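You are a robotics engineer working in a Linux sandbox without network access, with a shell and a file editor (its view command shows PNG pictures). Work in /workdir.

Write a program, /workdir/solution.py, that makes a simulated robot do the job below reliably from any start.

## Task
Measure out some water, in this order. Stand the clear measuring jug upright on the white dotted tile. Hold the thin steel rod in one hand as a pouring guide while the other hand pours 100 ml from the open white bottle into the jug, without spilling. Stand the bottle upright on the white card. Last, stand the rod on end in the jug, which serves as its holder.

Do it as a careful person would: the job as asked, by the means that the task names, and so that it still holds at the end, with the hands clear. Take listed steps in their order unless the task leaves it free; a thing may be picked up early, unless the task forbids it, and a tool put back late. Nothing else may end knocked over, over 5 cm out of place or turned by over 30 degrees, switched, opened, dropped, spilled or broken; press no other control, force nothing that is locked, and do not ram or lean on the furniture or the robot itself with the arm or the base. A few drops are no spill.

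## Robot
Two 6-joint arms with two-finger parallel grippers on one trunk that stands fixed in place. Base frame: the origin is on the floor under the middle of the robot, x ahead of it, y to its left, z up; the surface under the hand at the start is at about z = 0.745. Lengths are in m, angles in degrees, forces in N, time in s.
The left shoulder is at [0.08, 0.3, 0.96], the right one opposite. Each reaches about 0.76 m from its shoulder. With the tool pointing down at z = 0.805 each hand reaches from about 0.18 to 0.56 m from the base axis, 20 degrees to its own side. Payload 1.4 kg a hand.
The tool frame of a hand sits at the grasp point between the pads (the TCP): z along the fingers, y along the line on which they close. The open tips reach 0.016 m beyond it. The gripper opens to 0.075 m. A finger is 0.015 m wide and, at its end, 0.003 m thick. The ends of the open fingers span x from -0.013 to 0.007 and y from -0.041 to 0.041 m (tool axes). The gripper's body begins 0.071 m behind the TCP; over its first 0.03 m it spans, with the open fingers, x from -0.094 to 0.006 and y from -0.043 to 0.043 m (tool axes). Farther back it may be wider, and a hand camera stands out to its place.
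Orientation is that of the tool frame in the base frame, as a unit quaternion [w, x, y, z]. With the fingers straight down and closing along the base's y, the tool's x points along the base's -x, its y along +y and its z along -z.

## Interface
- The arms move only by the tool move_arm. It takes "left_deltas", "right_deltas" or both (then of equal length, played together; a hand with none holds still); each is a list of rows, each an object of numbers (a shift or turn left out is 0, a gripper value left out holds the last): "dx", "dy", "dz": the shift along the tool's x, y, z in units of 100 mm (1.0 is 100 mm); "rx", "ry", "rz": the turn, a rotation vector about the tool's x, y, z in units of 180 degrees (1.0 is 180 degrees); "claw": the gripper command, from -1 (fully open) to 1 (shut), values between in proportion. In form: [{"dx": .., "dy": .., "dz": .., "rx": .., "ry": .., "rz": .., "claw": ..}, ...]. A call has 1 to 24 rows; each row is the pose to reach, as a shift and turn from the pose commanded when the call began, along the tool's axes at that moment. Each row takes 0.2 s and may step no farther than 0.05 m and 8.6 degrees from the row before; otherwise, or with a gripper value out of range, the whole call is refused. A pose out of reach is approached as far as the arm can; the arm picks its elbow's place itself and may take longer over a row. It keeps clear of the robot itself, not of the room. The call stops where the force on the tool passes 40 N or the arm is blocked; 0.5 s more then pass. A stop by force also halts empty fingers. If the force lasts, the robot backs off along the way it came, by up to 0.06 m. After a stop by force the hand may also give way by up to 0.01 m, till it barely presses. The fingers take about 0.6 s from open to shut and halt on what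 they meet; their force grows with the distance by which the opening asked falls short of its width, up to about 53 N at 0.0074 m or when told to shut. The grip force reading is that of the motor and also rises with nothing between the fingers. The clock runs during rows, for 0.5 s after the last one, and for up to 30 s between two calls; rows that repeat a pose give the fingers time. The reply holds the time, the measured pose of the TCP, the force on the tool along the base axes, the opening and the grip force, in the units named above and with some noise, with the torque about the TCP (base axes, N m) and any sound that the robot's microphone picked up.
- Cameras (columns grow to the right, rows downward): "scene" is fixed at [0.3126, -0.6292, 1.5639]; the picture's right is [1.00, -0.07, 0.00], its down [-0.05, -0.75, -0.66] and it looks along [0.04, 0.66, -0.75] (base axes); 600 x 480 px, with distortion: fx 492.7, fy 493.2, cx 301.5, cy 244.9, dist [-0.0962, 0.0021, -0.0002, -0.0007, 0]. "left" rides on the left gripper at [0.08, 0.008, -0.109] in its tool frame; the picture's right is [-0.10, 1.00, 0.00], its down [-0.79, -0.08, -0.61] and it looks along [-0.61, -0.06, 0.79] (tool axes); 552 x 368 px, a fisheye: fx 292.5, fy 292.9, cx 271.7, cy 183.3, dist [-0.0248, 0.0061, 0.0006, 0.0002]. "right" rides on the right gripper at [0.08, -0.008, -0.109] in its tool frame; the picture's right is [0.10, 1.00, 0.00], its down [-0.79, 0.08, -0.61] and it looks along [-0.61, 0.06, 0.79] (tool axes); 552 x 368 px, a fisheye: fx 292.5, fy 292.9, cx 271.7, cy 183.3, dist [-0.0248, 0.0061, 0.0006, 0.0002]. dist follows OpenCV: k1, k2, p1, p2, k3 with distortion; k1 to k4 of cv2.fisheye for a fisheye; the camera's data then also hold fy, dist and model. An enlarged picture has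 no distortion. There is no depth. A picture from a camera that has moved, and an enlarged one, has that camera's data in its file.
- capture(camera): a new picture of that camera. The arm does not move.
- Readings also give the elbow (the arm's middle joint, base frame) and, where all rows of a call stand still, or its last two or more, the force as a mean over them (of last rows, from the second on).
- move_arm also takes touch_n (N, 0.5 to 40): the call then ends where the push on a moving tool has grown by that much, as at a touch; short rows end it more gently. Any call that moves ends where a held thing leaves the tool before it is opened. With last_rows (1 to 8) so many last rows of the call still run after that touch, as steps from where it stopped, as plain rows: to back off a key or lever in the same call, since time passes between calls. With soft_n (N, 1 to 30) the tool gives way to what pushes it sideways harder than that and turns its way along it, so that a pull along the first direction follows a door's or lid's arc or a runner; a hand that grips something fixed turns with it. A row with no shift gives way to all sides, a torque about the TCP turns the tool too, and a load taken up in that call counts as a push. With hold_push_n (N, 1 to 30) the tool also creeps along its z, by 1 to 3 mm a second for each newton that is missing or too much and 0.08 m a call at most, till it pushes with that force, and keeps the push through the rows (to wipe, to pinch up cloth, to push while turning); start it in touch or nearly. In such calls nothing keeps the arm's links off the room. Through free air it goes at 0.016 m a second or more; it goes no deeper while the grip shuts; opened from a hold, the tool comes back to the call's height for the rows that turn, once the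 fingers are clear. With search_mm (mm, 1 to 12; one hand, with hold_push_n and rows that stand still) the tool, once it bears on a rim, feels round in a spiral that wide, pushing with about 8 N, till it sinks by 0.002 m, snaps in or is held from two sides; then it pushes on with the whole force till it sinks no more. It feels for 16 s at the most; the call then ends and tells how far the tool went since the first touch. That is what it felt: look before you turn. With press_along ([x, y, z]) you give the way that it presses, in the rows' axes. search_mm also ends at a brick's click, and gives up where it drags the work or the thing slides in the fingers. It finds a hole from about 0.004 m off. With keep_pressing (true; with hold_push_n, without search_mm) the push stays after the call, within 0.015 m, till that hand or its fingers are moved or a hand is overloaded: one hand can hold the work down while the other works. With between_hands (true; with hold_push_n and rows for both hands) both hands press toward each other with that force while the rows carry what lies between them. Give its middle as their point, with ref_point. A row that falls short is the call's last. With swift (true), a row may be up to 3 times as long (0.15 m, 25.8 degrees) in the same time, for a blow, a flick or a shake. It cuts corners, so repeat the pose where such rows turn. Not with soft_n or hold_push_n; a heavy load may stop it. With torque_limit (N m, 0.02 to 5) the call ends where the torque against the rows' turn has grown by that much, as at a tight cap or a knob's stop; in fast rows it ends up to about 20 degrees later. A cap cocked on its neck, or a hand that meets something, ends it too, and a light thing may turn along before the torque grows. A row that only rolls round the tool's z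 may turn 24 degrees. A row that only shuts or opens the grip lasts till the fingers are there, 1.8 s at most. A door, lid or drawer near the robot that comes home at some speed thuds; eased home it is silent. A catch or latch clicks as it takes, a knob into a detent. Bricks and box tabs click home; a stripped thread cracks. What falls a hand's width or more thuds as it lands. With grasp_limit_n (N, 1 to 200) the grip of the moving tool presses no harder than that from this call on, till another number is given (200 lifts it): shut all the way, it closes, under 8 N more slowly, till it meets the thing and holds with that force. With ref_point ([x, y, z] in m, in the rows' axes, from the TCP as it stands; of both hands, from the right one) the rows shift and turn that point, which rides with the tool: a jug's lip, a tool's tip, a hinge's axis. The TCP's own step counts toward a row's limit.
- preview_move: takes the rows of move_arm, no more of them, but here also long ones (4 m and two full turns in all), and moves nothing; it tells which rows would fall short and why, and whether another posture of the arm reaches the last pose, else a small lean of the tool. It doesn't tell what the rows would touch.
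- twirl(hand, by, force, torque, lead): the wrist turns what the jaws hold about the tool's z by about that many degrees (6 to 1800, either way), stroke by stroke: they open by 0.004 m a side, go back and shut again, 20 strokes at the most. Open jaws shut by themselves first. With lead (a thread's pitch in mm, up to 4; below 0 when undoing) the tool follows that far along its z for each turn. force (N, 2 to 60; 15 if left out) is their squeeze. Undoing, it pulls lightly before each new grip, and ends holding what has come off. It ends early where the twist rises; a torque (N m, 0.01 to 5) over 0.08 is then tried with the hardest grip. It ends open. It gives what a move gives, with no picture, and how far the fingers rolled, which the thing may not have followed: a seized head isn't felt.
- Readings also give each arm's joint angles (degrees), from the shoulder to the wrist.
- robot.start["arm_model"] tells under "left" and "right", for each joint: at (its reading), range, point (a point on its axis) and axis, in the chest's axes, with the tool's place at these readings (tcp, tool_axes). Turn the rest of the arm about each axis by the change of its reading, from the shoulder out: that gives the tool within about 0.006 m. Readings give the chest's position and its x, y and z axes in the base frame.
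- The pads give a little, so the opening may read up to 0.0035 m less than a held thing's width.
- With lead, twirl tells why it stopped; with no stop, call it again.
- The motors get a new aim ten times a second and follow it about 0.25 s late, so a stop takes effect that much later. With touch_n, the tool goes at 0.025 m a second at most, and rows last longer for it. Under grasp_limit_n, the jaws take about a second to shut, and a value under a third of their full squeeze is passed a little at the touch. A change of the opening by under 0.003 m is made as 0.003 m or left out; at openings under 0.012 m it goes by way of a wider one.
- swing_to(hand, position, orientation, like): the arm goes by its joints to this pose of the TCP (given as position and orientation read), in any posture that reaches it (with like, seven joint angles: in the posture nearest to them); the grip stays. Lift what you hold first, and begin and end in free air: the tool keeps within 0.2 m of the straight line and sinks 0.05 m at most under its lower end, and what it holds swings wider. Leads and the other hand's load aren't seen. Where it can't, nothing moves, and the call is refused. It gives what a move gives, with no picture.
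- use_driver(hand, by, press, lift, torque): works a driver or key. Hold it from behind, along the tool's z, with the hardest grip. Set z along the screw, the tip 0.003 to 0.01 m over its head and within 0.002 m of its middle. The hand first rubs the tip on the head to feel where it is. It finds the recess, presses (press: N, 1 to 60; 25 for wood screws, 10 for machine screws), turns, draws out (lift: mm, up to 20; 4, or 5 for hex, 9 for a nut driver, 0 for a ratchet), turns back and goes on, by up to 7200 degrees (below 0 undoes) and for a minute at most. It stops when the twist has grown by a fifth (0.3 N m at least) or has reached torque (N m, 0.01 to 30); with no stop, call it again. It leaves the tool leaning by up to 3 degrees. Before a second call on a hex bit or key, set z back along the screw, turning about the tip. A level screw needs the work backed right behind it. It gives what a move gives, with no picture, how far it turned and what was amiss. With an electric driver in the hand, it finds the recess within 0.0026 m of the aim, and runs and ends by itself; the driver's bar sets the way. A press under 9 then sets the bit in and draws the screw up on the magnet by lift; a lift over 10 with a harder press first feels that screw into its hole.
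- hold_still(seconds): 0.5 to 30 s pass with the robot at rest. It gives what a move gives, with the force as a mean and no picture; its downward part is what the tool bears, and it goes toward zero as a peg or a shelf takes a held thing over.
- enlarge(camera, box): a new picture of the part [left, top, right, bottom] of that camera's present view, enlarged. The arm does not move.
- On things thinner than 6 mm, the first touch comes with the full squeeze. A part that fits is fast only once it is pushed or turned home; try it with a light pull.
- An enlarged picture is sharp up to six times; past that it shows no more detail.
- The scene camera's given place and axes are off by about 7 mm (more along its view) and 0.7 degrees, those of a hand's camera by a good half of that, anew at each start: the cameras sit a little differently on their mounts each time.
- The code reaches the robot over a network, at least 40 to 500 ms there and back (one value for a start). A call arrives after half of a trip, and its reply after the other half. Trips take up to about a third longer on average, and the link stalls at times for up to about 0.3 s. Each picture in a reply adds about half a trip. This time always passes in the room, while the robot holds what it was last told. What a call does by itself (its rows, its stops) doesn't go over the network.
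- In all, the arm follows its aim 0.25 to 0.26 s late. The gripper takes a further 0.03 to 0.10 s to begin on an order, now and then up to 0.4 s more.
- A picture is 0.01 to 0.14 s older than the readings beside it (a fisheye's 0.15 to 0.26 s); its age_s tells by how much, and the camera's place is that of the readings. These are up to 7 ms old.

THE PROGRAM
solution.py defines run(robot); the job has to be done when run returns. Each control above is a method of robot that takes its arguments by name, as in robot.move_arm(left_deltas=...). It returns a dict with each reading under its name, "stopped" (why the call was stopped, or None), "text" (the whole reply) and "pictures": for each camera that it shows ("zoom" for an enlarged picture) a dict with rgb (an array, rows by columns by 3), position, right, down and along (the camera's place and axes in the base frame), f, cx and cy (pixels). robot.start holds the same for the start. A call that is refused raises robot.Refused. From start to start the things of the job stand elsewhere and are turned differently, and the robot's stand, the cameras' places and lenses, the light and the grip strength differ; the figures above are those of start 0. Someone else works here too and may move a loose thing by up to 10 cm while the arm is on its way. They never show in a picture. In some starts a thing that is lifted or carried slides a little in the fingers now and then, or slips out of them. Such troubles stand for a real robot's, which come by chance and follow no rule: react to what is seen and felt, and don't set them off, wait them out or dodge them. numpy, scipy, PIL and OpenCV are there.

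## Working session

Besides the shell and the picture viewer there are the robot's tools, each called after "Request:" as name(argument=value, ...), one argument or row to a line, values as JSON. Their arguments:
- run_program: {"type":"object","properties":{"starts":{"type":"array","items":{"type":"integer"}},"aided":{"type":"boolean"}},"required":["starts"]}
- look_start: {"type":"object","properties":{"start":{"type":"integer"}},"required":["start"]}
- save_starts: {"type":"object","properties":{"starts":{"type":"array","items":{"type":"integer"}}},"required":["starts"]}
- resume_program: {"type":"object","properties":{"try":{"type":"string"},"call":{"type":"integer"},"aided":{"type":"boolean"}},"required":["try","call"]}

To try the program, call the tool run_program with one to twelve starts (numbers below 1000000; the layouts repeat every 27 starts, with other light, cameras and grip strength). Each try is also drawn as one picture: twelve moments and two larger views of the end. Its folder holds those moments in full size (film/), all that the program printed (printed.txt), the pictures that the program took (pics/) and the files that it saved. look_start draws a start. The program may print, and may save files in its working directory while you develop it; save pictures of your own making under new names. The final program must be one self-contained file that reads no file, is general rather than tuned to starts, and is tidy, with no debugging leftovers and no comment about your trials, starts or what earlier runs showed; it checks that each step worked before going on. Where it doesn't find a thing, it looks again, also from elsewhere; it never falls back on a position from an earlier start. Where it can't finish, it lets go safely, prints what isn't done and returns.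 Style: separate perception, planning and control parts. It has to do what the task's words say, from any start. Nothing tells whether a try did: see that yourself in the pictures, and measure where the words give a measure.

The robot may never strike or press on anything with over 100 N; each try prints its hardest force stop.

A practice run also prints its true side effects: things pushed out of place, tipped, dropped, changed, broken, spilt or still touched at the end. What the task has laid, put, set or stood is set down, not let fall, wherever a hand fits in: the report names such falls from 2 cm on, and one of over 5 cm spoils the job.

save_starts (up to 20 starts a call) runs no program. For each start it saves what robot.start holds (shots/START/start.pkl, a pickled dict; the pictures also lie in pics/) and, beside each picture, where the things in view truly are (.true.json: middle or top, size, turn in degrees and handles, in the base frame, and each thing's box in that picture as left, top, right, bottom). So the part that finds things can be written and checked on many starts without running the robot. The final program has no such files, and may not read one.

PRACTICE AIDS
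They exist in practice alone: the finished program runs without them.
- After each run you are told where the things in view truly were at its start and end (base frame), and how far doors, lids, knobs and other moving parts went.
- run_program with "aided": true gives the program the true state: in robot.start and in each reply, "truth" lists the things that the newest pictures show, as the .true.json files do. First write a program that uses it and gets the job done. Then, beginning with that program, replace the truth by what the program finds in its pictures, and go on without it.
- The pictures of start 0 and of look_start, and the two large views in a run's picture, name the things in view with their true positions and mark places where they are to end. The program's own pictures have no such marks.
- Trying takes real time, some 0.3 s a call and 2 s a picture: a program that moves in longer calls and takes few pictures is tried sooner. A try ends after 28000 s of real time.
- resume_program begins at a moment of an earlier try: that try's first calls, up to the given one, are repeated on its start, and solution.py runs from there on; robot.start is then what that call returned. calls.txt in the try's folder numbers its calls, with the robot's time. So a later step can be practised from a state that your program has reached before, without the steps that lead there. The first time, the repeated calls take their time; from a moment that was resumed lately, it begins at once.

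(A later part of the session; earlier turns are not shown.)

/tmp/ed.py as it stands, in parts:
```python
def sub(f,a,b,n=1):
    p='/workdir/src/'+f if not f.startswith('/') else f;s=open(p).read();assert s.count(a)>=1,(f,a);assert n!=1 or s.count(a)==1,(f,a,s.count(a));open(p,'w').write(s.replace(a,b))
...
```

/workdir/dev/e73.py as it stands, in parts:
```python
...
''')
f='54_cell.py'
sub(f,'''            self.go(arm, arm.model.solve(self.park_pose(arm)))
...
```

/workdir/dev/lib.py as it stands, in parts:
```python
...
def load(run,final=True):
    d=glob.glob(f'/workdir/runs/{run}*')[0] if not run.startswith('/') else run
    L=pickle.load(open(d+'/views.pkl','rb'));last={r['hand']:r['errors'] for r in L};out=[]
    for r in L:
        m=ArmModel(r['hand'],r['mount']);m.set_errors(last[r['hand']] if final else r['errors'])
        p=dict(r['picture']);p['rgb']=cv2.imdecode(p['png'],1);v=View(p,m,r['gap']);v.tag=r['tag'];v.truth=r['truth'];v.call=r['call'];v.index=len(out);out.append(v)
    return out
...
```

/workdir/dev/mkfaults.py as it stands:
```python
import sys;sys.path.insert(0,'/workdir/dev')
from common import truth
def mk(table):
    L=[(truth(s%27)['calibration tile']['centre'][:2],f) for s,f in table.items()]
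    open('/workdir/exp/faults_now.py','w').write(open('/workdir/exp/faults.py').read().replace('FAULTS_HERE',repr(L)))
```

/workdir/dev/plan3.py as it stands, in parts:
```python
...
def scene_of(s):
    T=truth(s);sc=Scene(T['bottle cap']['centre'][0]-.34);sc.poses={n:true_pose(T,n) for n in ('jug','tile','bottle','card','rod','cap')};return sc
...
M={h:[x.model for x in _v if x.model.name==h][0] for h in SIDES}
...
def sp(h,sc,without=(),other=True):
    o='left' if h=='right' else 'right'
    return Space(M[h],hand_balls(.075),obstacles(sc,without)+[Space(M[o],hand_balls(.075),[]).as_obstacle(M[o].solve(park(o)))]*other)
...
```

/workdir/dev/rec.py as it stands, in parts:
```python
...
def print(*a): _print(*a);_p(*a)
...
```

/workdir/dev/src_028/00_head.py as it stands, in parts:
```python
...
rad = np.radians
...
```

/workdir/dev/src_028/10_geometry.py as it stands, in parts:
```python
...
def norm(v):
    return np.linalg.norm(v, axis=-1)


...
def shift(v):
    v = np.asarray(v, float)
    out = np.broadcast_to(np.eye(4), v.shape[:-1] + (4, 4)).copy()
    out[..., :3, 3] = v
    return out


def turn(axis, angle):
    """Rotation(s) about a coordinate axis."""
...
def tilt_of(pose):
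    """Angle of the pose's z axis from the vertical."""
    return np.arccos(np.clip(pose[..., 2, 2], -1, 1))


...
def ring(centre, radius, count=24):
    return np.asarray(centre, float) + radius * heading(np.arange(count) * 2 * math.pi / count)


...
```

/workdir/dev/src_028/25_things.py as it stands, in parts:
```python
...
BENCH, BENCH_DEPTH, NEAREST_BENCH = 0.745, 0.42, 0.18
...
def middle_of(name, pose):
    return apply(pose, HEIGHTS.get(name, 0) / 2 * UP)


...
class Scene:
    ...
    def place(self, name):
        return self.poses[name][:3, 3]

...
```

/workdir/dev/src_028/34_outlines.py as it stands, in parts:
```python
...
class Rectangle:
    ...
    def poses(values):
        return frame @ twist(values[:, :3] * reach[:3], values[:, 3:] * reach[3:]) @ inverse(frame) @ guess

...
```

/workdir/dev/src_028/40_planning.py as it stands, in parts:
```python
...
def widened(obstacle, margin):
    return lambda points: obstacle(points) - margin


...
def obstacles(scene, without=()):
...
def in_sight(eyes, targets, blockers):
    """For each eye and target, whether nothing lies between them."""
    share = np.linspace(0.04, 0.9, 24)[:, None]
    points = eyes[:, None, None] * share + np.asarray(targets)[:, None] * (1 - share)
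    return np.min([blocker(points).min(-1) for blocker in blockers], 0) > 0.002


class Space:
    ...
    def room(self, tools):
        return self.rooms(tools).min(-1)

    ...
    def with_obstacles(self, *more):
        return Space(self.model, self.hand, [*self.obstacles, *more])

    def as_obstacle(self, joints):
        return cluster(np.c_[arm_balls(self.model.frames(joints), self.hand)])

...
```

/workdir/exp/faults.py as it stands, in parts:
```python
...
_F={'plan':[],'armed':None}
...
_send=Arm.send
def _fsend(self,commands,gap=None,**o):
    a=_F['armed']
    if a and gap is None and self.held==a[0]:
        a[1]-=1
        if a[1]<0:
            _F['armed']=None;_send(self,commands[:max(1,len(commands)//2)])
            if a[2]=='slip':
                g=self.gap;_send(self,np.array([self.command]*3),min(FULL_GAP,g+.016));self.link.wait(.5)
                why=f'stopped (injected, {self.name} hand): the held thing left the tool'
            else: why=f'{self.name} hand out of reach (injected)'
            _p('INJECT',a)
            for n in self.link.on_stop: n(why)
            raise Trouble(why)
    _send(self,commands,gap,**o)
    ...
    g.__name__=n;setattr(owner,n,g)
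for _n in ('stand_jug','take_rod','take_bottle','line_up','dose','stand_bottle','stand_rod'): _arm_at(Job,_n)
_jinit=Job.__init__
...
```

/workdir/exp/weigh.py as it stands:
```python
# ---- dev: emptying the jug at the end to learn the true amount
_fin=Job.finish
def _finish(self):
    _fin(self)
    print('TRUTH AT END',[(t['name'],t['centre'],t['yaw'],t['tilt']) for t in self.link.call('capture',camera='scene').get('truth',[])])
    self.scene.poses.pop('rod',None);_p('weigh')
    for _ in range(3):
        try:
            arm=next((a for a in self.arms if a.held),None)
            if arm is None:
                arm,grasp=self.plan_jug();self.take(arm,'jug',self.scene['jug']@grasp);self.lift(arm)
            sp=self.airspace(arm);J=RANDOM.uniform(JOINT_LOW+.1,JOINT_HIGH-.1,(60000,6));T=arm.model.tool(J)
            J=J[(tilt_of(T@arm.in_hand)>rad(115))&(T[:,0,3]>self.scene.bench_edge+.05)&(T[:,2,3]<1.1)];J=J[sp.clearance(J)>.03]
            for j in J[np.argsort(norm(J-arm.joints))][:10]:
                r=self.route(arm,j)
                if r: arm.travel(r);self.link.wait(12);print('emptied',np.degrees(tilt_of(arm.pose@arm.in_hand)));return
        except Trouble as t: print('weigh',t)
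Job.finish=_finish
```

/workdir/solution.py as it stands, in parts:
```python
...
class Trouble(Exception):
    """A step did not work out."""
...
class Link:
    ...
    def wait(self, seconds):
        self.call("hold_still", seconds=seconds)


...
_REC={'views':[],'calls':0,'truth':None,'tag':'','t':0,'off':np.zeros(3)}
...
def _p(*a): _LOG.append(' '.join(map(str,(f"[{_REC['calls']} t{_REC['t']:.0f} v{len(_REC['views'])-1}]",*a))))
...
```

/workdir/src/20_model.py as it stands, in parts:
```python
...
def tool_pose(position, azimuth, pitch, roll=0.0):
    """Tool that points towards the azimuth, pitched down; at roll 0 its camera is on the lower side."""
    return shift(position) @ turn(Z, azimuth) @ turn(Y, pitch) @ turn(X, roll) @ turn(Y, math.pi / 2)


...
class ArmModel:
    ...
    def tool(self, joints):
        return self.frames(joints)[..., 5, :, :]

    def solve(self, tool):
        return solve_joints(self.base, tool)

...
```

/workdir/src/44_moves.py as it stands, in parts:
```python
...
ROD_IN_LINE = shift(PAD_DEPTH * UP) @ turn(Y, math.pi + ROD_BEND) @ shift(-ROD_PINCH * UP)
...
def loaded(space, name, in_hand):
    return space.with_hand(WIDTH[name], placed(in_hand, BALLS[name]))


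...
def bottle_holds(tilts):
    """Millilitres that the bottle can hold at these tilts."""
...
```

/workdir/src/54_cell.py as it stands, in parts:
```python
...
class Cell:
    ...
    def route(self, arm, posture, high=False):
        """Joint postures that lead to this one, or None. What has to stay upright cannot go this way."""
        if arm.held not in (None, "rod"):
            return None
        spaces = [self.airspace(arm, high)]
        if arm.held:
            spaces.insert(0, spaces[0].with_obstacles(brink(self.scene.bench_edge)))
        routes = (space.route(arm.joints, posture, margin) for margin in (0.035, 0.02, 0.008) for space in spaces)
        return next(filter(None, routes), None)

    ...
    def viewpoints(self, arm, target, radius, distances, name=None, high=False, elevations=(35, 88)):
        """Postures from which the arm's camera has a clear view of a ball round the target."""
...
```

```bash
cd /workdir/dev; export OMP_NUM_THREADS=1; cat > q73.py <<'E'
from lib import *
L=pickle.load(open(glob.glob(f'/workdir/runs/{sys.argv[1]}*')[0]+'/views.pkl','rb'))
last=None
for i,r in enumerate(L):
    T=r['truth'];s=[(T[n]['centre'],T[n]['yaw']) for n in sys.argv[2:]]
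    if last is None or max(norm(np.subtract(a[0],b[0])) for a,b in zip(s,last))>.004: print(i,r['call'],r['t'],s,r['held'] and [(h,v[0],v[2][:3,3].round(2).tolist()) for h,v in r['held'].items()]);last=s
E
python q73.py 030_start209 'index card'; sed -n 85,102p ../runs/030_start209/log.txt | cut -c1-150
```

```text
0 6 7.4 [([0.521, -0.034, 0.746], 40.0)] [('left', None, [0.27, 0.33, 1.0]), ('right', None, [0.27, -0.33, 1.0])]
163 460 805.2 [([0.56, -0.058, 0.746], 57.0)] [('left', 'rod', [0.29, 0.3, 1.02]), ('right', None, [0.45, -0.14, 0.91])]
[452 t789 v162] INJECT ['bottle', -1, 'slip']
[452 t789 v162] Trouble in standing the bottle on the card: stopped (injected, right hand): the held thing left the tool.
[452 t789 v162]   before firm grip 0.01 52.8
[453 t790 v162] grip left (0,) 0.01 52.7 [-0.4, -2.0, -3.9]
[454 t791 v162] grip right (0.075,) 0.0747 0.2 [-3.0, -0.4, -0.2]
[464 t809 v166] find bottle 4 0.59 err [0. 2. 0.] yaw 0/-107 tilt 0.0/0
[470 t816 v170] find bottle 4 0.64 err [1. 3. 0.] yaw 0/-107 tilt 0.0/0
[476 t822 v174] find card 4 0.67 err [-0.  3.  1.] yaw 57/57 tilt 0.0/0
[482 t828 v178] find card 4 0.73 err [0. 1. 1.] yaw 57/57 tilt 0.0/0
[488 t832 v182] find card 4 0.67 err [0. 3. 1.] yaw 57/57 tilt 0.0/0
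[494 t838 v186] find bottle 4 0.61 err [-0.  2.  0.] yaw 0/-107 tilt 0.0/0
[495 t840 v186] grip right (0.075,) 0.0747 0.0 [2.7, 0.8, -0.8]
[497 t846 v187] find bottle 1 0.44 err [-1.  1.  0.] yaw 0/-107 tilt 0.0/0
[497 t846 v187] still there bottle True
[502 t853 v187] grip right (0,) 0.0662 52.4 [-3.0, -2.2, 1.2]
[505 t858 v187]   settle right bottle [-5, -3, -15] [0, 0, -1]
[506 t858 v188] in hand bottle 0.30 change [-0.5  0.   0.3] [-0.1 -0.6  0.2] err [0. 2. 2.] yaw 0/-107 tilt 0.5/0
[506 t858 v188] == done take_bottle
```

```bash
cd /workdir/dev; export OMP_NUM_THREADS=1 OPENBLAS_NUM_THREADS=1; cat > q74.py <<'E'
from plan3 import *
def test(s,dx,z,pitch,az):
    sc=scene_of(s);sc.poses['jug']=shift(sc.place('tile'))@turn(Z,rad(90));del sc.poses['rod']
    T=tool_pose([sc.bench_edge+dx,.3,z],-rad(az),rad(pitch))
    L=loaded(sp('left',sc),'rod',ROD_IN_LINE);room=L.room(T[None])[0]
    body=L.as_obstacle(M['left'].solve(T))
    R=sp('right',sc,(),False).with_obstacles(widened(body,.03))
    target=middle_of('rod',T@ROD_IN_LINE)
    P=R.viewpoints(target,.085,(.22,.45),rad([0,30]))
    eyes=(M['right'].tool(P)@M['right'].mount)[:,:3,3]
    seen=in_sight(eyes,ring(target,.05,6),obstacles(sc,['tile'])[1:]+[body]).sum(1)
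    return room,len(P),(T@ROD_IN_LINE)[:3,3]-[sc.bench_edge,0,BENCH]
for a in ((.1,1.02,50,35),(.18,1.0,50,35),(.18,.98,50,35),(.2,.98,50,35),(.18,.98,55,60),(.2,.96,50,35)):
    r=[test(s,*a) for s in range(27)]
    print(a,'room',np.round(min(x[0] for x in r),3),'views',min(x[1] for x in r),np.median([x[1] for x in r]),'foot',r[0][2].round(3))
E
python q74.py
```

```text
(0.1, 1.02, 50, 35) room 0.046 views 314 431.0 foot [0.15  0.265 0.15 ]
(0.18, 1.0, 50, 35) room -0.015 views 272 339.0 foot [0.23  0.265 0.13 ]
(0.18, 0.98, 50, 35) room -0.015 views 216 325.0 foot [0.23  0.265 0.11 ]
(0.2, 0.98, 50, 35) room -0.035 views 214 311.0 foot [0.25  0.265 0.11 ]
(0.18, 0.98, 55, 60) room -1.0 views 230 345.0 foot [0.205 0.257 0.105]
(0.2, 0.96, 50, 35) room -0.035 views 198 271.0 foot [0.25  0.265 0.09 ]
```

```bash
cd /workdir/dev; export OMP_NUM_THREADS=1 OPENBLAS_NUM_THREADS=1; python - <<'E'
exec(open('q74.py').read().split("for a in")[0])
for a in ((.14,1.0,50,35),(.17,.98,35,20),(.17,.96,35,25),(.17,.94,30,20),(.15,.96,40,20),(.16,.96,40,10),(.18,.93,30,15)):
    r=[test(s,*a) for s in range(27)]
    print(a,'room',np.round(sorted(x[0] for x in r)[:4],3),'views',min(x[1] for x in r),np.median([x[1] for x in r]),'foot',r[0][2].round(3))
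E
```

```text
(0.14, 1.0, 50, 35) room [0.025 0.025 0.025 0.025] views 280 372.0 foot [0.19  0.265 0.13 ]
(0.17, 0.98, 35, 20) room [0.05 0.05 0.05 0.05] views 245 307.0 foot [0.256 0.269 0.13 ]
(0.17, 0.96, 35, 25) room [0.049 0.049 0.049 0.049] views 201 294.0 foot [0.253 0.261 0.11 ]
(0.17, 0.94, 30, 20) room [0.054 0.054 0.054 0.054] views 172 251.0 foot [0.264 0.266 0.098]
(0.15, 0.96, 40, 20) room [0.053 0.053 0.053 0.053] views 195 294.0 foot [0.227 0.272 0.102]
(0.16, 0.96, 40, 10) room [0.049 0.049 0.049 0.049] views 184 249.0 foot [0.241 0.286 0.102]
(0.18, 0.93, 30, 15) room [0.05 0.05 0.05 0.05] views 150 215.0 foot [0.277 0.274 0.088]
```

```bash
cd /workdir/dev; export OMP_NUM_THREADS=1 OPENBLAS_NUM_THREADS=1; python - <<'E'
from ed import *
sub('54_cell.py','''        if arm.held:
            return tool_pose([self.scene.bench_edge + 0.1, 0.3 * side, 1.02], -rad(35) * side, rad(50))
''','''        if arm.held:  # over the middle of the bench
            return tool_pose([self.scene.bench_edge + 0.17, 0.3 * side, 0.97], -rad(20) * side, rad(35))
''')
sub('/workdir/exp/weigh.py','''r=self.route(arm,j)''','''r=sp.route(arm.joints,j,.02)''')
sub('/workdir/exp/faults.py','''    if a and gap is None and self.held==a[0]:
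''','''    if a and a[2]=='flow':
        if self.held=='bottle' and gap is None and _REC['job'].missing<a[1]:
            _F['armed']=None;_send(self,commands);self.link.wait(1.5);_p('INJECT',a);why='right hand out of reach (injected)'
            for n in self.link.on_stop: n(why)
            raise Trouble(why)
    elif a and gap is None and self.held==a[0]:
''')
from mkfaults import mk
mk({214:[('line_up','rod',0,'slip')],
 215:[('line_up','rod',0,'slip')],
 217:[('dose','bottle',85,'flow')],
 218:[('dose','bottle',50,'flow')],
 219:[('stand_rod','rod',0,'slip')],
 220:[('dose','bottle',95,'flow'),('stand_bottle','rod',0,'slip')],
 221:[('stand_bottle','bottle',3,'slip')],
 222:[('line_up','bottle',2,'slip')]})
E
cd ..; ./mk.sh exp/faults_now.py exp/weigh.py; python -c "import ast;ast.parse(open('solution.py').read())"
```

```text
(no output)
```

Request:
run_program(
  starts=[214,215,217,218,219,220,221,222],
  aided=true,
)

```text
start 214: the program ran to its end; ended at 698 s after 357 calls; force stops 0; side effects: jug tipped; extension bar is still touched; jug is still touched; extension bar was dropped, not set down; picture: runs/031_start214/film.png
truly, at the start (base frame, m): measuring jug middle [0.514, 0.095, 0.817], turned -132.0 degrees; calibration tile middle [0.321, 0.029, 0.753], turned 76.0 degrees; extension bar middle [0.264, 0.239, 0.754], turned -81.0 degrees; water bottle middle [0.298, -0.169, 0.839], turned -95.0 degrees; index card middle [0.476, -0.127, 0.746], turned 34.0 degrees; bottle cap middle [0.53, 0.32, 0.753], turned 0.0 degrees
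truly, at the end (base frame, m): measuring jug middle [0.292, 1.006, 0.993], turned -3.0 degrees; calibration tile middle [0.321, 0.029, 0.753], turned 76.0 degrees; extension bar middle [0.157, 0.059, 0.171], turned -28.0 degrees; water bottle middle [0.302, -0.168, 0.839], turned -89.0 degrees; index card middle [0.476, -0.127, 0.746], turned 34.0 degrees
truly, parts that move: right wall cupboard door turns from 0 (shut) to 108 (open) degrees: 0 at the start, 0 to 0 on the way, 0 at the end; left wall cupboard door turns from 0 (shut) to 108 (open) degrees: 0 at the start, 0 to 0 on the way, 0 at the end
faults [['line_up', 'rod', 0, 'slip']]
Trouble in pouring the water along the rod: stopped (injected, left hand): the held thing left the tool.
Trouble in pouring the water along the rod: the rod cannot be picked up.
Trouble in pouring the water along the rod: the rod cannot be picked up.
Trouble in pouring the water along the rod: the rod cannot be picked up.
Trouble in pouring the water along the rod: the rod cannot be picked up.
Trouble in pouring the water along the rod: the rod cannot be picked up.
Trouble in pouring the water along the rod: the rod cannot be picked up.
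Trouble in pouring the water along the rod: the rod cannot be picked up.
Not done: pouring the water along the rod.
Not done: standing the bottle on the card.
Not done: standing the rod in the jug.
The jug holds about 0 ml.
TRUTH AT END [('measuring jug', [0.309, 0.033, 0.833], 152.0, 0), ('calibration tile', [0.321, 0.029, 0.753], 76.0, 0), ('extension bar', [0.158, 0.06, 0.171], -28.0, 162), ('water bottle', [0.302, -0.168, 0.839], -89.0, 0), ('index card', [0.476, -0.127, 0.746], 34.0, 0), ('bottle cap', [0.53, 0.32, 0.753], 0.0, 0)]
emptied 115.49431175778014
real time 1118 cpu 102 calls 357 pictures 136 MB 512

start 215: the program ran to its end; ended at 1743 s after 879 calls; force stops 0; side effects: jug tipped; extension bar on the floor; jug is still touched; picture: runs/031_start215/film.png
truly, at the start (base frame, m): measuring jug middle [0.611, 0.078, 0.817], turned -175.0 degrees; calibration tile middle [0.393, -0.113, 0.753], turned -154.0 degrees; extension bar middle [0.422, 0.032, 0.754], turned -179.0 degrees; water bottle middle [0.397, -0.243, 0.839], turned 30.0 degrees; index card middle [0.601, -0.214, 0.746], turned -97.0 degrees; bottle cap middle [0.63, 0.27, 0.753], turned 0.0 degrees
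truly, at the end (base frame, m): measuring jug middle [0.589, -0.263, 0.892], turned 31.0 degrees; calibration tile middle [0.393, -0.113, 0.753], turned -154.0 degrees; extension bar middle [0.286, 0.37, 0.007], turned -40.0 degrees; water bottle middle [0.399, -0.244, 0.839], turned 35.0 degrees; index card middle [0.601, -0.214, 0.746], turned -97.0 degrees
truly, parts that move: right wall cupboard door turns from 0 (shut) to 108 (open) degrees: 0 at the start, 0 to 0 on the way, 0 at the end; left wall cupboard door turns from 0 (shut) to 108 (open) degrees: 0 at the start, 0 to 0 on the way, 0 at the end
faults [['line_up', 'rod', 0, 'slip']]
Trouble in pouring the water along the rod: stopped (injected, left hand): the held thing left the tool.
Trouble in pouring the water along the rod: the rod is not where it seemed to be.
Trouble in pouring the water along the rod: the rod is not where it seemed to be.
Trouble in pouring the water along the rod: the rod is not to be seen.
Trouble in pouring the water along the rod: the rod is not where it seemed to be.
Trouble in pouring the water along the rod: the rod is not to be seen.
Trouble in pouring the water along the rod: the rod is not to be seen.
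Trouble in pouring the water along the rod: the rod is not to be seen.
Not done: pouring the water along the rod.
Not done: standing the bottle on the card.
Not done: standing the rod in the jug.
The jug holds about 0 ml.
TRUTH AT END [('measuring jug', [0.383, -0.116, 0.833], 177.0, 0), ('calibration tile', [0.393, -0.113, 0.753], -154.0, 0), ('water bottle', [0.399, -0.244, 0.839], 35.0, 0), ('index card', [0.601, -0.214, 0.746], -97.0, 0), ('bottle cap', [0.63, 0.27, 0.753], 0.0, 0)]
emptied 114.86310483737721
real time 2278 cpu 167 calls 879 pictures 335 MB 497

start 217: the program ran to its end; ended at 990 s after 588 calls; force stops 0; side effects: jug tipped; spilled 102 ml or g; jug is still touched; something was spilt; picture: runs/031_start217/film.png
truly, at the start (base frame, m): measuring jug middle [0.572, 0.129, 0.817], turned 175.0 degrees; calibration tile middle [0.337, -0.001, 0.753], turned -1.0 degrees; extension bar middle [0.362, 0.138, 0.754], turned -64.0 degrees; water bottle middle [0.406, -0.137, 0.839], turned 104.0 degrees; index card middle [0.587, -0.107, 0.746], turned -23.0 degrees; bottle cap middle [0.63, 0.32, 0.753], turned 0.0 degrees
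truly, at the end (base frame, m): measuring jug middle [0.59, -0.27, 0.983], turned -114.0 degrees; calibration tile middle [0.337, -0.001, 0.753], turned -1.0 degrees; extension bar middle [0.533, -0.197, 0.752], turned -173.0 degrees; water bottle middle [0.589, -0.107, 0.841], turned 149.0 degrees; index card middle [0.587, -0.107, 0.746], turned -23.0 degrees
truly, parts that move: right wall cupboard door turns from 0 (shut) to 108 (open) degrees: 0 at the start, 0 to 0 on the way, 0 at the end
faults [['dose', 'bottle', 85, 'flow']]
Trouble in pouring the water along the rod: right hand out of reach (injected).
The jug holds about 100 ml.
TRUTH AT END [('measuring jug', [0.334, 0.009, 0.833], 113.0, 0), ('calibration tile', [0.337, -0.001, 0.753], -1.0, 0), ('extension bar', [0.348, 0.027, 0.839], 81.0, 108), ('water bottle', [0.589, -0.107, 0.841], 149.0, 0), ('index card', [0.587, -0.107, 0.746], -23.0, 0), ('bottle cap', [0.63, 0.32, 0.753], 0.0, 0)]
emptied 110.0221096874338
real time 2360 cpu 101 calls 588 pictures 202 MB 512

start 218: the program ran to its end; ended at 1059 s after 634 calls; force stops 0; side effects: jug tipped; spilled 98 ml or g; extension bar is still touched; jug is still touched; something was spilt; picture: runs/031_start218/film.png
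truly, at the start (base frame, m): measuring jug middle [0.693, 0.128, 0.817], turned -102.0 degrees; calibration tile middle [0.419, -0.056, 0.753], turned -33.0 degrees; extension bar middle [0.493, 0.323, 0.754], turned 129.0 degrees; water bottle middle [0.37, -0.209, 0.839], turned -85.0 degrees; index card middle [0.63, -0.234, 0.746], turned 92.0 degrees; bottle cap middle [0.68, 0.32, 0.753], turned 0.0 degrees
truly, at the end (base frame, m): measuring jug middle [0.521, -0.296, 1.074], turned -133.0 degrees; calibration tile middle [0.419, -0.056, 0.753], turned -33.0 degrees; extension bar middle [0.548, -0.281, 1.043], turned 122.0 degrees; water bottle middle [0.629, -0.237, 0.841], turned -75.0 degrees; index card middle [0.632, -0.233, 0.746], turned 92.0 degrees
truly, parts that move: right wall cupboard door turns from 0 (shut) to 108 (open) degrees: 0 at the start, 0 to 0 on the way, 0 at the end
faults [['dose', 'bottle', 50, 'flow']]
Trouble in pouring the water along the rod: right hand out of reach (injected).
The jug holds about 99 ml.
TRUTH AT END [('measuring jug', [0.408, -0.066, 0.833], -151.0, 0), ('calibration tile', [0.419, -0.056, 0.753], -33.0, 0), ('extension bar', [0.402, -0.035, 0.84], 125.0, 76), ('water bottle', [0.629, -0.237, 0.841], -75.0, 0), ('index card', [0.632, -0.233, 0.746], 92.0, 0)]
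emptied 109.86391108104077
real time 2602 cpu 106 calls 634 pictures 210 MB 512

start 219: the program ran to its end; ended at 1131 s after 623 calls; force stops 0; side effects: jug tipped; spilled 100 ml or g; jug is still touched; something was spilt; picture: runs/031_start219/film.png
truly, at the start (base frame, m): measuring jug middle [0.463, 0.044, 0.817], turned 127.0 degrees; calibration tile middle [0.258, -0.081, 0.753], turned 99.0 degrees; extension bar middle [0.26, 0.28, 0.754], turned 164.0 degrees; water bottle middle [0.389, -0.218, 0.839], turned 91.0 degrees; index card middle [0.533, -0.201, 0.746], turned -76.0 degrees; bottle cap middle [0.53, 0.32, 0.753], turned 0.0 degrees
truly, at the end (base frame, m): measuring jug middle [0.297, 1.045, 1.017], turned -19.0 degrees; calibration tile middle [0.258, -0.081, 0.753], turned 99.0 degrees; extension bar middle [0.258, 0.835, 0.751], turned 134.0 degrees; water bottle middle [0.535, -0.204, 0.841], turned 119.0 degrees; index card middle [0.535, -0.201, 0.746], turned -77.0 degrees
truly, parts that move: right wall cupboard door turns from 0 (shut) to 108 (open) degrees: 0 at the start, 0 to 0 on the way, 0 at the end; left wall cupboard door turns from 0 (shut) to 108 (open) degrees: 0 at the start, 0 to 0 on the way, 0 at the end
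faults [['stand_rod', 'rod', 0, 'slip']]
Trouble in standing the rod in the jug: stopped (injected, left hand): the held thing left the tool.
Trouble in standing the rod in the jug: move_arm: stopped in row 22 (left hand): the held thing left the tool; the commanded pose is now the measured one.
The jug holds about 100 ml.
TRUTH AT END [('measuring jug', [0.267, -0.07, 0.833], 56.0, 0), ('calibration tile', [0.258, -0.081, 0.753], 99.0, 0), ('extension bar', [0.251, -0.05, 0.84], 100.0, 78), ('water bottle', [0.535, -0.204, 0.841], 119.0, 0), ('index card', [0.535, -0.201, 0.746], -77.0, 0), ('bottle cap', [0.53, 0.32, 0.753], 0.0, 0)]
emptied 113.96052924754258
real time 2388 cpu 128 calls 622 pictures 208 MB 510

start 220: the program ran to its end; ended at 1243 s after 715 calls; force stops 0; side effects: jug tipped; spilled 99 ml or g; jug is still touched; extension bar is still touched; something was spilt; picture: runs/031_start220/film.png
truly, at the start (base frame, m): measuring jug middle [0.48, -0.065, 0.817], turned -108.0 degrees; calibration tile middle [0.293, -0.015, 0.753], turned 148.0 degrees; extension bar middle [0.386, 0.193, 0.754], turned -70.0 degrees; water bottle middle [0.278, -0.231, 0.839], turned -140.0 degrees; index card middle [0.573, -0.24, 0.746], turned -7.0 degrees; bottle cap middle [0.58, 0.27, 0.753], turned 0.0 degrees
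truly, at the end (base frame, m): measuring jug middle [0.321, 0.986, 1.1], turned 158.0 degrees; calibration tile middle [0.293, -0.015, 0.753], turned 148.0 degrees; extension bar middle [0.343, 0.988, 1.074], turned -77.0 degrees; water bottle middle [0.574, -0.242, 0.841], turned 178.0 degrees; index card middle [0.574, -0.239, 0.746], turned -7.0 degrees
truly, parts that move: right wall cupboard door turns from 0 (shut) to 108 (open) degrees: 0 at the start, 0 to 0 on the way, 0 at the end
faults [['dose', 'bottle', 95, 'flow'], ['stand_bottle', 'rod', 0, 'slip']]
Trouble in pouring the water along the rod: the rod is no longer where it was.
Trouble in pouring the water along the rod: right hand out of reach (injected).
Trouble in standing the bottle on the card: stopped (injected, left hand): the held thing left the tool.
The jug holds about 98 ml.
TRUTH AT END [('measuring jug', [0.284, -0.007, 0.833], 146.0, 0), ('calibration tile', [0.293, -0.015, 0.753], 148.0, 0), ('extension bar', [0.261, -0.013, 0.84], 177.0, 91), ('water bottle', [0.574, -0.242, 0.841], 178.0, 0), ('index card', [0.574, -0.239, 0.746], -7.0, 0), ('bottle cap', [0.58, 0.27, 0.753], 0.0, 0)]
emptied 110.77744377412866
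real time 2660 cpu 115 calls 715 pictures 235 MB 512

start 221: the program ran to its end; ended at 983 s after 550 calls; force stops 0; side effects: jug tipped; jug is still touched; picture: runs/031_start221/film.png
truly, at the start (base frame, m): measuring jug middle [0.588, 0.061, 0.817], turned 9.0 degrees; calibration tile middle [0.335, -0.047, 0.753], turned 39.0 degrees; extension bar middle [0.393, 0.294, 0.754], turned 0.0 degrees; water bottle middle [0.475, -0.201, 0.839], turned 2.0 degrees; index card middle [0.594, -0.19, 0.746], turned -50.0 degrees; bottle cap middle [0.58, 0.32, 0.753], turned 0.0 degrees
truly, at the end (base frame, m): measuring jug middle [0.204, -0.091, 1.295], turned 34.0 degrees; calibration tile middle [0.335, -0.047, 0.753], turned 39.0 degrees; extension bar middle [0.182, -0.068, 1.268], turned 117.0 degrees; water bottle middle [0.572, -0.18, 0.841], turned 55.0 degrees; index card middle [0.594, -0.19, 0.746], turned -50.0 degrees; right wall cupboard door middle [0.487, 0.151, 1.449], turned to 0.0 degrees (shut 0.0, open 108.0)
truly, parts that move: right wall cupboard door turns from 0 (shut) to 108 (open) degrees: 0 at the start, 0 to 0 on the way, 0 at the end
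faults [['stand_bottle', 'bottle', 3, 'slip']]
Trouble in pouring the water along the rod: the bottle has run dry.
Trouble in standing the bottle on the card: stopped (injected, right hand): the held thing left the tool.
The jug holds about 106 ml.
TRUTH AT END [('measuring jug', [0.347, -0.034, 0.833], 56.0, 0), ('calibration tile', [0.335, -0.047, 0.753], 39.0, 0), ('extension bar', [0.305, -0.055, 0.839], -174.0, 107), ('water bottle', [0.572, -0.18, 0.841], 55.0, 0), ('index card', [0.594, -0.19, 0.746], -50.0, 0), ('bottle cap', [0.58, 0.32, 0.753], 0.0, 0)]
weigh move_arm: left hand out of reach, approached as far as the arm can: row 19 (row 19: the arm would meet the robot's body; short by 0.006 m and 2.0 degrees)
real time 2097 cpu 117 calls 549 pictures 179 MB 515

start 222: the program ran to its end; ended at 1039 s after 607 calls; force stops 0; side effects: jug tipped; spilled 104 ml or g; jug is still touched; something was spilt; picture: runs/031_start222/film.png
truly, at the start (base frame, m): measuring jug middle [0.55, 0.135, 0.817], turned -111.0 degrees; calibration tile middle [0.452, -0.06, 0.753], turned 7.0 degrees; extension bar middle [0.41, 0.32, 0.754], turned 113.0 degrees; water bottle middle [0.436, -0.221, 0.839], turned 175.0 degrees; index card middle [0.642, -0.145, 0.746], turned 33.0 degrees; bottle cap middle [0.63, 0.32, 0.753], turned 0.0 degrees
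truly, at the end (base frame, m): measuring jug middle [0.395, 0.167, 0.871], turned -155.0 degrees; calibration tile middle [0.452, -0.06, 0.753], turned 7.0 degrees; extension bar middle [0.346, -0.019, 0.754], turned -90.0 degrees; water bottle middle [0.638, -0.151, 0.841], turned -111.0 degrees; index card middle [0.645, -0.14, 0.746], turned 31.0 degrees; bottle cap middle [0.63, 0.32, 0.753], turned 0.0 degrees
truly, parts that move: right wall cupboard door turns from 0 (shut) to 108 (open) degrees: 0 at the start, 0 to 0 on the way, 0 at the end
faults [['line_up', 'bottle', 2, 'slip']]
Trouble in pouring the water along the rod: stopped (injected, right hand): the held thing left the tool.
The jug holds about 99 ml.
TRUTH AT END [('measuring jug', [0.442, -0.063, 0.833], 172.0, 0), ('calibration tile', [0.452, -0.06, 0.753], 7.0, 0), ('extension bar', [0.424, -0.055, 0.84], 156.0, 79), ('water bottle', [0.638, -0.151, 0.841], -111.0, 0), ('index card', [0.645, -0.14, 0.746], 31.0, 0), ('bottle cap', [0.63, 0.32, 0.753], 0.0, 0)]
emptied 113.91719320389969
real time 2178 cpu 104 calls 607 pictures 206 MB 524
```

```bash
cd /workdir; sed -n '/done take_bottle/,/done dose/p' runs/031_start221/log.txt | cut -c1-200; grep -h "in hand rod" runs/031*/log.txt | cut -c1-140
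```

```text
[243 t421 v97] == done take_bottle
[243 t421 v97] pour bearing 150 back -0.012 slant 42 bottle 117.0 -0.9
[245 t429 v98] find jug 1 0.33 err [-3. -2.  1.] yaw 57/56 tilt 0.0/0
[245 t429 v98] still there jug True
[253 t442 v99] in hand bottle 0.28 change [-0.6 -0.1  0.8] [-0.  -0.5  0.1] err [-2. -1.  3.] yaw 150/93 tilt 0.5/3
[257 t448 v99] == done line_up
[260 t455 v99]   settle right bottle [-9, 2, -8] [0, -1, 0]
[261 t455 v100] in hand bottle 0.31 change [ 2.4 -0.6 -3. ] [ 0.2  2.3 -0.3] err [-1. -3.  3.] yaw 150/80 tilt 52.1/52
[267 t455 v106] gauge usable 29
[272 t468 v107] level tilt 47.0 -0.5 ml ['-0.5/0.010']
[277 t479 v108] level tilt 58.8 0.8 ml ['0.8/0.008']
[282 t488 v109] level tilt 63.9 -0.1 ml ['-0.1/0.008']
[287 t498 v110] level tilt 67.2 -0.4 ml ['-0.4/0.009']
[292 t507 v111] level tilt 69.7 -1.1 ml ['-1.1/0.009']
[297 t517 v112] level tilt 71.6 -1.6 ml ['-1.6/0.008']
[302 t526 v113] level tilt 73.1 -2.0 ml ['-2.0/0.009']
[307 t535 v114] level tilt 74.3 -0.9 ml ['-0.9/0.010']
[312 t544 v115] level tilt 75.5 -1.8 ml ['-1.8/0.009']
[317 t554 v116] level tilt 76.6 -1.2 ml ['-1.2/0.012']
[322 t563 v117] level tilt 77.7 -1.7 ml ['-1.7/0.013']
[327 t572 v118] level tilt 78.8 -2.0 ml ['-2.0/0.010']
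[332 t581 v119] level tilt 79.8 -1.6 ml ['-1.6/0.011']
[337 t591 v120] level tilt 80.9 -2.7 ml ['-2.7/0.012']
[342 t600 v121] level tilt 81.9 -2.2 ml ['-2.2/0.012']
[347 t609 v122] level tilt 83.0 -2.6 ml ['-2.6/0.013']
[352 t618 v123] level tilt 84.0 -1.8 ml ['-1.8/0.014']
[357 t628 v124] level tilt 85.1 -2.2 ml ['-2.2/0.011']
[362 t637 v125] level tilt 86.2 -2.1 ml ['-2.1/0.013']
[367 t647 v126] level tilt 87.4 -1.3 ml ['-1.3/0.012']
[372 t656 v127] level tilt 88.5 -1.9 ml ['-1.9/0.023']
[381 t671 v130] level tilt 89.8 25.7 ml ['25.9/0.017', '25.4/0.016', '25.7/0.014']
[390 t687 v133] level tilt 91.2 54.2 ml ['53.4/0.012', '54.2/0.015', '54.6/0.015']
[399 t703 v136] level tilt 92.8 92.6 ml ['92.6/0.014', '92.1/0.015', '92.9/0.014']
[402 t713 v136] Trouble in pouring the water along the rod: the bottle has run dry.
[402 t713 v136]   before firm grip 0.01 55.8
[403 t714 v136] grip left (0,) 0.01 56.1 [0.9, 0.0, -3.3]
[404 t716 v136] grip right (0,) 0.0651 54.1 [-3.9, 1.0, -0.6]
[404 t716 v136] pour bearing 140 back 0.003 slant 42 bottle 115.0 -0.9
[406 t721 v137] find jug 1 0.31 err [1. 0. 1.] yaw 57/56 tilt 0.0/0
[406 t721 v137] still there jug True
[408 t724 v137]   settle right bottle [10, -2, 1] [0, -1, 0]
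[409 t724 v138] in hand bottle 0.27 change [-5.3  0.8 13.1] [-0.2 -8.1  0.2] err [-2. -2.  3.] yaw 140/80 tilt 7.5/4
[413 t730 v138]   settle left rod [-3, 4, -7] [0, 0, 0]
[414 t731 v138] == done line_up
[418 t739 v139] in hand bottle 0.34 change [ 2.8 -0.2  3.2] [-0.  -0.3  0.1] err [-2. -2.  2.] yaw 140/69 tilt 49.8/50
[424 t739 v145] gauge usable 21
[432 t758 v148] level tilt 92.0 105.8 ml ['105.1/0.020', '105.8/0.018', '108.5/0.012']
[432 t758 v148] == done dose
[218 t382 v91] in hand rod 0.51 change [10.8  0.4  3.3] [-0.3  4.8  0.1] err [ 3. -1. -1.] yaw 160/159 tilt 33.4/124
[182 t305 v77] in hand rod 0.40 change [-15.5  -2.6   6.6] [ 0.8 -6.5 -0.2] err [-2. -0.  1.] yaw 159/159 tilt 44.7/48
[199 t327 v82] in hand rod 0.42 change [10.8  2.8  2.2] [-0.7  4.4  0.2] err [1. 3. 1.] yaw 161/159 tilt 33.9/125
[528 t880 v192] in hand rod 0.39 change [-2.5 -3.5 -1.6] [ 0.9 -0.2 -0.3] err [-2. -1.  2.] yaw 80/81 tilt 21.8/113
[203 t327 v82] in hand rod 0.36 change [-8.9 -0.2  2.3] [-0.1 -4.9  0. ] err [-3. -0.  1.] yaw 160/159 tilt 42.6/49
[579 t952 v200] in hand rod 0.37 change [0.7 0.5 1.9] [-0.3  0.   0. ] err [-1.  1.  0.] yaw 131/130 tilt 21.6/70
[193 t329 v82] in hand rod 0.44 change [-3.   1.4  4.4] [-0.6 -3.4  0.2] err [-2.  0. -3.] yaw 160/158 tilt 41.9/49
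[544 t950 v187] in hand rod 0.47 change [-4.8  0.8  6.7] [-0.3 -4.2  0.1] err [-3. -0. -3.] yaw 160/160 tilt 42.5/50
[569 t1015 v198] in hand rod 0.42 change [-3.9 -0.7 -0.7] [ 0.8 -2.2 -0.1] err [-1.  4. -3.] yaw 95/98 tilt 12.5/81
[223 t394 v91] in hand rod 0.39 change [9.2 2.2 3.2] [-0.7  4.4  0.2] err [ 1. -0.  0.] yaw 160/159 tilt 33.8/125
[638 t1086 v214] in hand rod 0.50 change [-4.6 -1.   4.9] [ 0.1 -3.4 -0. ] err [-1.  2.  0.] yaw 160/162 tilt 41.9/89
[660 t1131 v225] in hand rod 0.42 change [-0.2  2.3 -1.4] [-0.4  0.3  0.1] err [-1.  2.  0.] yaw 173/177 tilt 19.9/92
[215 t370 v85] in hand rod 0.45 change [8.4 1.7 3.4] [-0.5  3.3  0.1] err [ 3. -0.  1.] yaw 160/159 tilt 34.9/127
[489 t865 v169] in hand rod 0.38 change [-1.4 -1.2 -0.9] [ 0.2 -0.5 -0.1] err [1. 0. 2.] yaw -172/-171 tilt 42.0/134
[242 t407 v100] in hand rod 0.45 change [-8.1  0.6  3.6] [-0.4 -5.6  0.1] err [ 2.  1. -2.] yaw 160/160 tilt 43.6/48
[552 t933 v196] in hand rod 0.33 change [14.1  1.8 -0.1] [-0.6  6.2  0.1] err [-1.  2. -4.] yaw 160/158 tilt 24.8/66
```

```bash
cd /workdir/dev; export OMP_NUM_THREADS=1; cat > q75.py <<'E'
from lib import *
for d in sorted(glob.glob(f'/workdir/runs/{sys.argv[1]}*')):
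  L=pickle.load(open(d+'/views.pkl','rb'));out=[]
  for i,r in enumerate(L):
    H=r['held'] and r['held']['right'];T=r['truth'] and r['truth'].get('water bottle')
    if H and H[0]=='bottle' and T and T.get('call')==r['call']:
        p=H[2]@H[1];s=f"{np.degrees(tilt_of(p)):.1f}/{T['tilt']}"+(f" {((middle_of('bottle',p)-T['centre'])*1e3).round()}" if len(sys.argv)>2 else '')
        if not out or s!=out[-1]: out.append(s)
  print(d[-12:],*(out if len(sys.argv)>2 else out[:3]+['...']+out[-4:]),sep=' | ')
E
python q75.py 031_start221 1;  python q75.py 031; python q75.py 030; python q75.py 029
```

```text
031_start221 | 0.4/1 [-9. -2.  3.] | 1.6/1 [-11.  -2.   3.] | 0.6/3 [-9. -3.  3.] | 50.2/52 [-9. -3.  3.] | 52.0/52 [-8. -4.  2.] | 47.7/48 [-8. -4.  2.] | 58.8/57 [-8. -4.  1.] | 63.7/62 [-8. -4.  1.] | 67.2/63 [-10.  -4.   3.] | 69.5/65 [-10.  -4.   3.] | 71.3/67 [-10.  -4.   4.] | 72.8/69 [-10.  -4.   3.] | 74.0/70 [-10.  -4.   4.] | 75.3/71 [-10.  -4.   4.] | 76.5/72 [-10.  -4.   3.] | 77.1/73 [-11.  -3.   3.] | 78.5/74 [-11.  -4.   3.] | 79.3/75 [-10.  -4.   3.] | 80.3/76 [-11.  -4.   3.] | 81.4/77 [-11.  -4.   3.] | 82.5/78 [-11.  -4.   3.] | 83.5/79 [-10.  -4.   3.] | 85.0/81 [-11.  -4.   2.] | 86.2/82 [-11.  -4.   2.] | 87.0/83 [-11.  -4.   3.] | 88.4/84 [-11.  -4.   3.] | 89.9/86 [-10.  -4.   2.] | 89.9/86 [-11.  -4.   3.] | 90.0/86 [-11.  -4.   2.] | 91.1/87 [-11.  -4.   2.] | 91.2/87 [-11.  -4.   3.] | 93.3/89 [-11.  -3.   1.] | 4.1/4 [-8. -5.  4.] | 0.6/4 [-8. -4.  5.] | 50.0/50 [-12.  -2.   4.] | 49.8/50 [-9. -3.  1.] | 92.1/93 [-9. -4.  2.] | 92.1/93 [-10.  -4.   1.]
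031_start214 | 0.9/1 | ... | 0.9/1
031_start215 | 0.4/1 | ... | 0.4/1
031_start217 | 0.2/1 | 2.0/1 | 0.6/2 | ... | 86.5/87 | 86.6/87 | 86.7/87 | 0.9/1
031_start218 | 0.5/1 | 0.9/1 | 0.5/2 | ... | 86.3/87 | 86.4/87 | 86.7/87 | 0.5/0
031_start219 | 0.8/1 | 2.0/1 | 0.7/3 | ... | 88.6/90 | 88.9/90 | 89.0/90 | 0.8/1
031_start220 | 1.1/1 | 0.6/1 | 50.1/51 | ... | 89.3/89 | 89.6/90 | 89.8/90 | 0.6/1
031_start221 | 0.4/1 | 1.6/1 | 0.6/3 | ... | 0.6/4 | 50.0/50 | 49.8/50 | 92.1/93
031_start222 | 0.6/1 | 1.2/1 | 0.5/1 | ... | 92.0/88 | 93.1/89 | 93.0/89 | 0.3/6
030_start204 | 0.6/1 | 0.5/1 | 0.5/3 | ... | 93.0/91 | 94.3/92 | 94.2/92 | 1.0/6
030_start207 | 0.1/1 | ... | 0.1/1
030_start208 | 1.0/2 | 1.2/1 | 0.8/1 | ... | 87.3/88 | 88.0/89 | 88.2/89 | 0.4/2
030_start209 | 0.6/1 | 1.9/1 | 0.7/3 | ... | 92.1/91 | 93.3/92 | 0.2/0 | 0.0/1
030_start210 | 0.6/1 | 0.9/2 | 50.0/52 | ... | 89.9/90 | 90.0/90 | 0.3/1 | 0.4/2
030_start211 | 0.7/1 | 1.9/1 | 0.5/3 | ... | 88.6/89 | 88.5/89 | 88.9/90 | 0.9/2
030_start212 | 0.3/1 | 1.1/1 | 0.4/2 | ... | 89.8/91 | 89.9/91 | 90.0/91 | 0.4/1
030_start213 | 0.7/1 | 2.2/1 | 0.4/3 | ... | 89.2/89 | 89.8/90 | 89.8/89 | 0.5/0
029_start162 | 0.1/0 | 2.0/0 | 1.5/2 | ... | 88.2/89 | 89.1/90 | 89.0/90 | 0.4/1
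029_start189 | 0.2/1 | 2.1/1 | 0.8/2 | ... | 87.1/87 | 87.6/88 | 87.8/88 | 1.0/1
029_start201 | 0.7/1 | 0.9/1 | 0.8/1 | ... | 91.3/91 | 91.7/91 | 91.6/91 | 0.4/0
029_start202 | 0.4/0 | 2.2/0 | 1.0/3 | ... | 87.7/88 | 88.1/88 | 87.9/88 | 0.7/1
029_start203 | 0.5/1 | 1.6/0 | 0.7/2 | ... | 87.6/89 | 87.8/89 | 87.7/89 | 0.5/2
029_start204 | 0.7/1 | 1.9/3 | 2.0/3 | ... | 4.8/6 | 4.9/6 | 68.5/69 | 58.1/58
029_start205 | 0.6/0 | 0.5/1 | 0.3/1 | ... | 90.8/88 | 91.0/88 | 92.8/90 | 0.4/7
029_start206 | 0.8/1 | 1.9/1 | 1.8/1 | ... | 89.2/88 | 89.5/89 | 89.5/88 | 0.1/5
```

```bash
cd /workdir/runs; python3 - <<'E'
import glob,re
n=0;takes=0
for f in sorted(glob.glob('0[23]*/log.txt')):
    L=open(f).read().split('\n');n+=1
    for i,l in enumerate(L):
        if '(0, 1.5)' in l: takes+=1
        if '[stop]' in l and 'left the tool' in l or 'has left the hand' in l or 'lost its hold' in l or 'did not close' in l and 'weigh' not in l:
            g=[x for x in L[:i] if ' grip l' in x or ' grip r' in x][-2:]
            fr=[x for x in L[:i] if 'find rod 4' in x][-1:]
            print(f[:-8],l[:l.index(']')+1],re.findall(r'row \d+ \(\w+|the \w+ has left|not close on the \w+',l),'|',' | '.join(x[:x.index(']')+1].split()[1]+' '+x.split('grip ')[1][:52] for x in g),'|',fr and fr[0].split('tilt')[1])
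print(n,takes)
E
```

```text
025_start112 [168 t278 v79] ['row 5 (left'] | t266 left (0.03,) 0.0298 0.1 [-2.6, 2.6, -0.9] | t278 left (0,) 0.0103 58.5 [0.7, -1.4, 0.0] |  91.6/0
026_start131 [118 t209 v56] ['row 6 (left'] | t183 left (0.042,) 0.0421 0.0 [-2.8, 2.5, -0.7] | t203 left (0,) 0.0086 50.4 [2.0, -3.0, -0.3] | []
027_start138 [213 t291 v97] ['row 7 (left'] | t277 left (0.03,) 0.0305 0.2 [-2.8, 3.3, 0.6] | t287 left (0,) 0.0105 60.2 [1.0, 0.8, 2.9] |  91.6/0
027_start154 [174 t308 v78] ['row 11 (left'] | t305 left (0,) 0.0103 60.2 [-1.1, 1.1, 2.8] | t306 left (0, 1.5) 0.0109 6.1 [-0.4, 0.9, 1.5] |  91.6/0
027_start161 [160 t287 v72] ['not close on the rod'] | t271 left (0.03,) 0.0304 0.1 [1.8, -1.0, -0.5] | t287 left (0,) 0.0 35.0 [0.3, -0.1, 5.4] |  91.6/0
028_start175 [156 t258 v72] ['row 4 (left'] | t244 left (0.03,) 0.0301 0.0 [-1.6, 1.3, -0.9] | t253 left (0,) 0.0102 59.0 [1.9, -0.5, 0.2] |  91.6/0
028_start175 [176 t293 v77] ['row 7 (left'] | t290 left (0,) 0.0102 59.0 [0.7, -0.1, 3.9] | t291 left (0, 1.5) 0.0109 6.2 [0.8, 0.9, 3.3] |  91.6/0
028_start179 [554 t1208 v199] ['row 6 (left'] | t1182 left (0.042,) 0.0422 0.0 [-0.2, 0.1, -0.1] | t1199 left (0,) 0.0044 59.3 [-1.1, -0.3, 1.9] |  91.6/0
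029_start204 [230 t472 v95] ['row 8 (left'] | t447 right (0.075,) 0.0749 0.1 [2.1, -0.6, 0.0] | t469 right (0,) 0.0658 54.8 [-1.1, -0.9, 1.7] |  91.6/0
029_start204 [280 t583 v109] ['row 1 (left'] | t573 left (0,) 0.0104 55.1 [-2.3, -0.5, 6.6] | t575 left (0, 1.5) 0.0109 5.5 [-0.3, 1.1, 7.3] |  91.6/68
029_start204 [308 t639 v118] ['row 10 (left'] | t636 left (0,) 0.0104 55.2 [-2.1, -1.1, 4.0] | t637 left (0, 1.5) 0.0109 5.6 [-2.9, -1.1, 3.9] |  91.6/112
030_start210 [572 t1013 v215] ['row 2 (left'] | t1005 left (0,) 0.0101 55.7 [4.0, -1.9, 5.2] | t1007 left (0, 1.5) 0.011 5.1 [-1.2, 0.8, 5.4] |  91.6/22
031_start219 [502 t864 v173] ['row 22 (left'] | t861 left (0,) 0.0103 60.7 [0.7, -0.5, 5.7] | t863 left (0, 1.5) 0.0109 6.1 [-1.7, 0.4, 6.7] |  91.6/40
59 71
```

```bash
cd /workdir/dev; export OMP_NUM_THREADS=1; python - <<'E'
from lib import *
t=np.arange(70,99,2.);print(dict(zip(t.tolist(),(-(bottle_holds(rad(t+.5))-bottle_holds(rad(t-.5)))).round(1).tolist())));print(bottle_holds(rad(t)).round())
E
grep -h " level " ../runs/029_start20[1236]/log.txt ../runs/030_start20[49]/log.txt ../runs/031_start222/log.txt | awk '$7>3{printf "%s:%s ",$6,$7} $7>96{print ""}'
```

```text
{70.0: 6.9, 72.0: 8.7, 74.0: 11.1, 76.0: 14.6, 78.0: 17.1, 80.0: 18.4, 82.0: 19.0, 84.0: 19.1, 86.0: 18.9, 88.0: 18.4, 90.0: 17.4, 92.0: 16.0, 94.0: 13.9, 96.0: 10.3, 98.0: 5.5}
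[436. 420. 401. 375. 343. 308. 270. 232. 194. 156. 120.  87.  57.  32.  17.]
85.1:16.3 86.2:37.5 87.4:52.4 88.5:71.1 89.8:79.0 90.3:88.4 91.0:94.1 91.4:98.0 
91.7:100.4 
83.0:30.2 84.0:53.4 85.1:77.2 86.2:87.0 86.8:92.8 87.1:96.6 
87.3:98.0 
81.9:19.8 83.0:35.8 84.0:55.6 85.1:76.5 86.2:84.6 86.7:90.8 87.0:94.7 87.2:97.0 
87.4:101.1 
81.9:15.4 83.0:32.0 84.0:53.6 85.1:68.7 86.2:78.1 86.7:79.8 86.9:80.5 87.1:82.0 87.3:83.4 87.4:85.2 87.6:85.1 87.8:86.7 88.0:87.3 88.2:89.3 88.3:91.6 88.5:93.5 88.7:95.2 88.9:96.7 
89.1:97.9 
89.3:99.1 
87.4:21.5 88.5:39.4 89.8:60.2 91.2:71.7 92.1:87.7 93.6:102.4 
81.9:3.1 87.4:30.3 88.5:33.9 89.8:64.3 91.2:75.8 92.1:90.0 93.4:102.0 
87.4:14.2 88.5:35.2 89.8:61.0 91.2:70.3 91.9:83.5 93.0:99.2 
```

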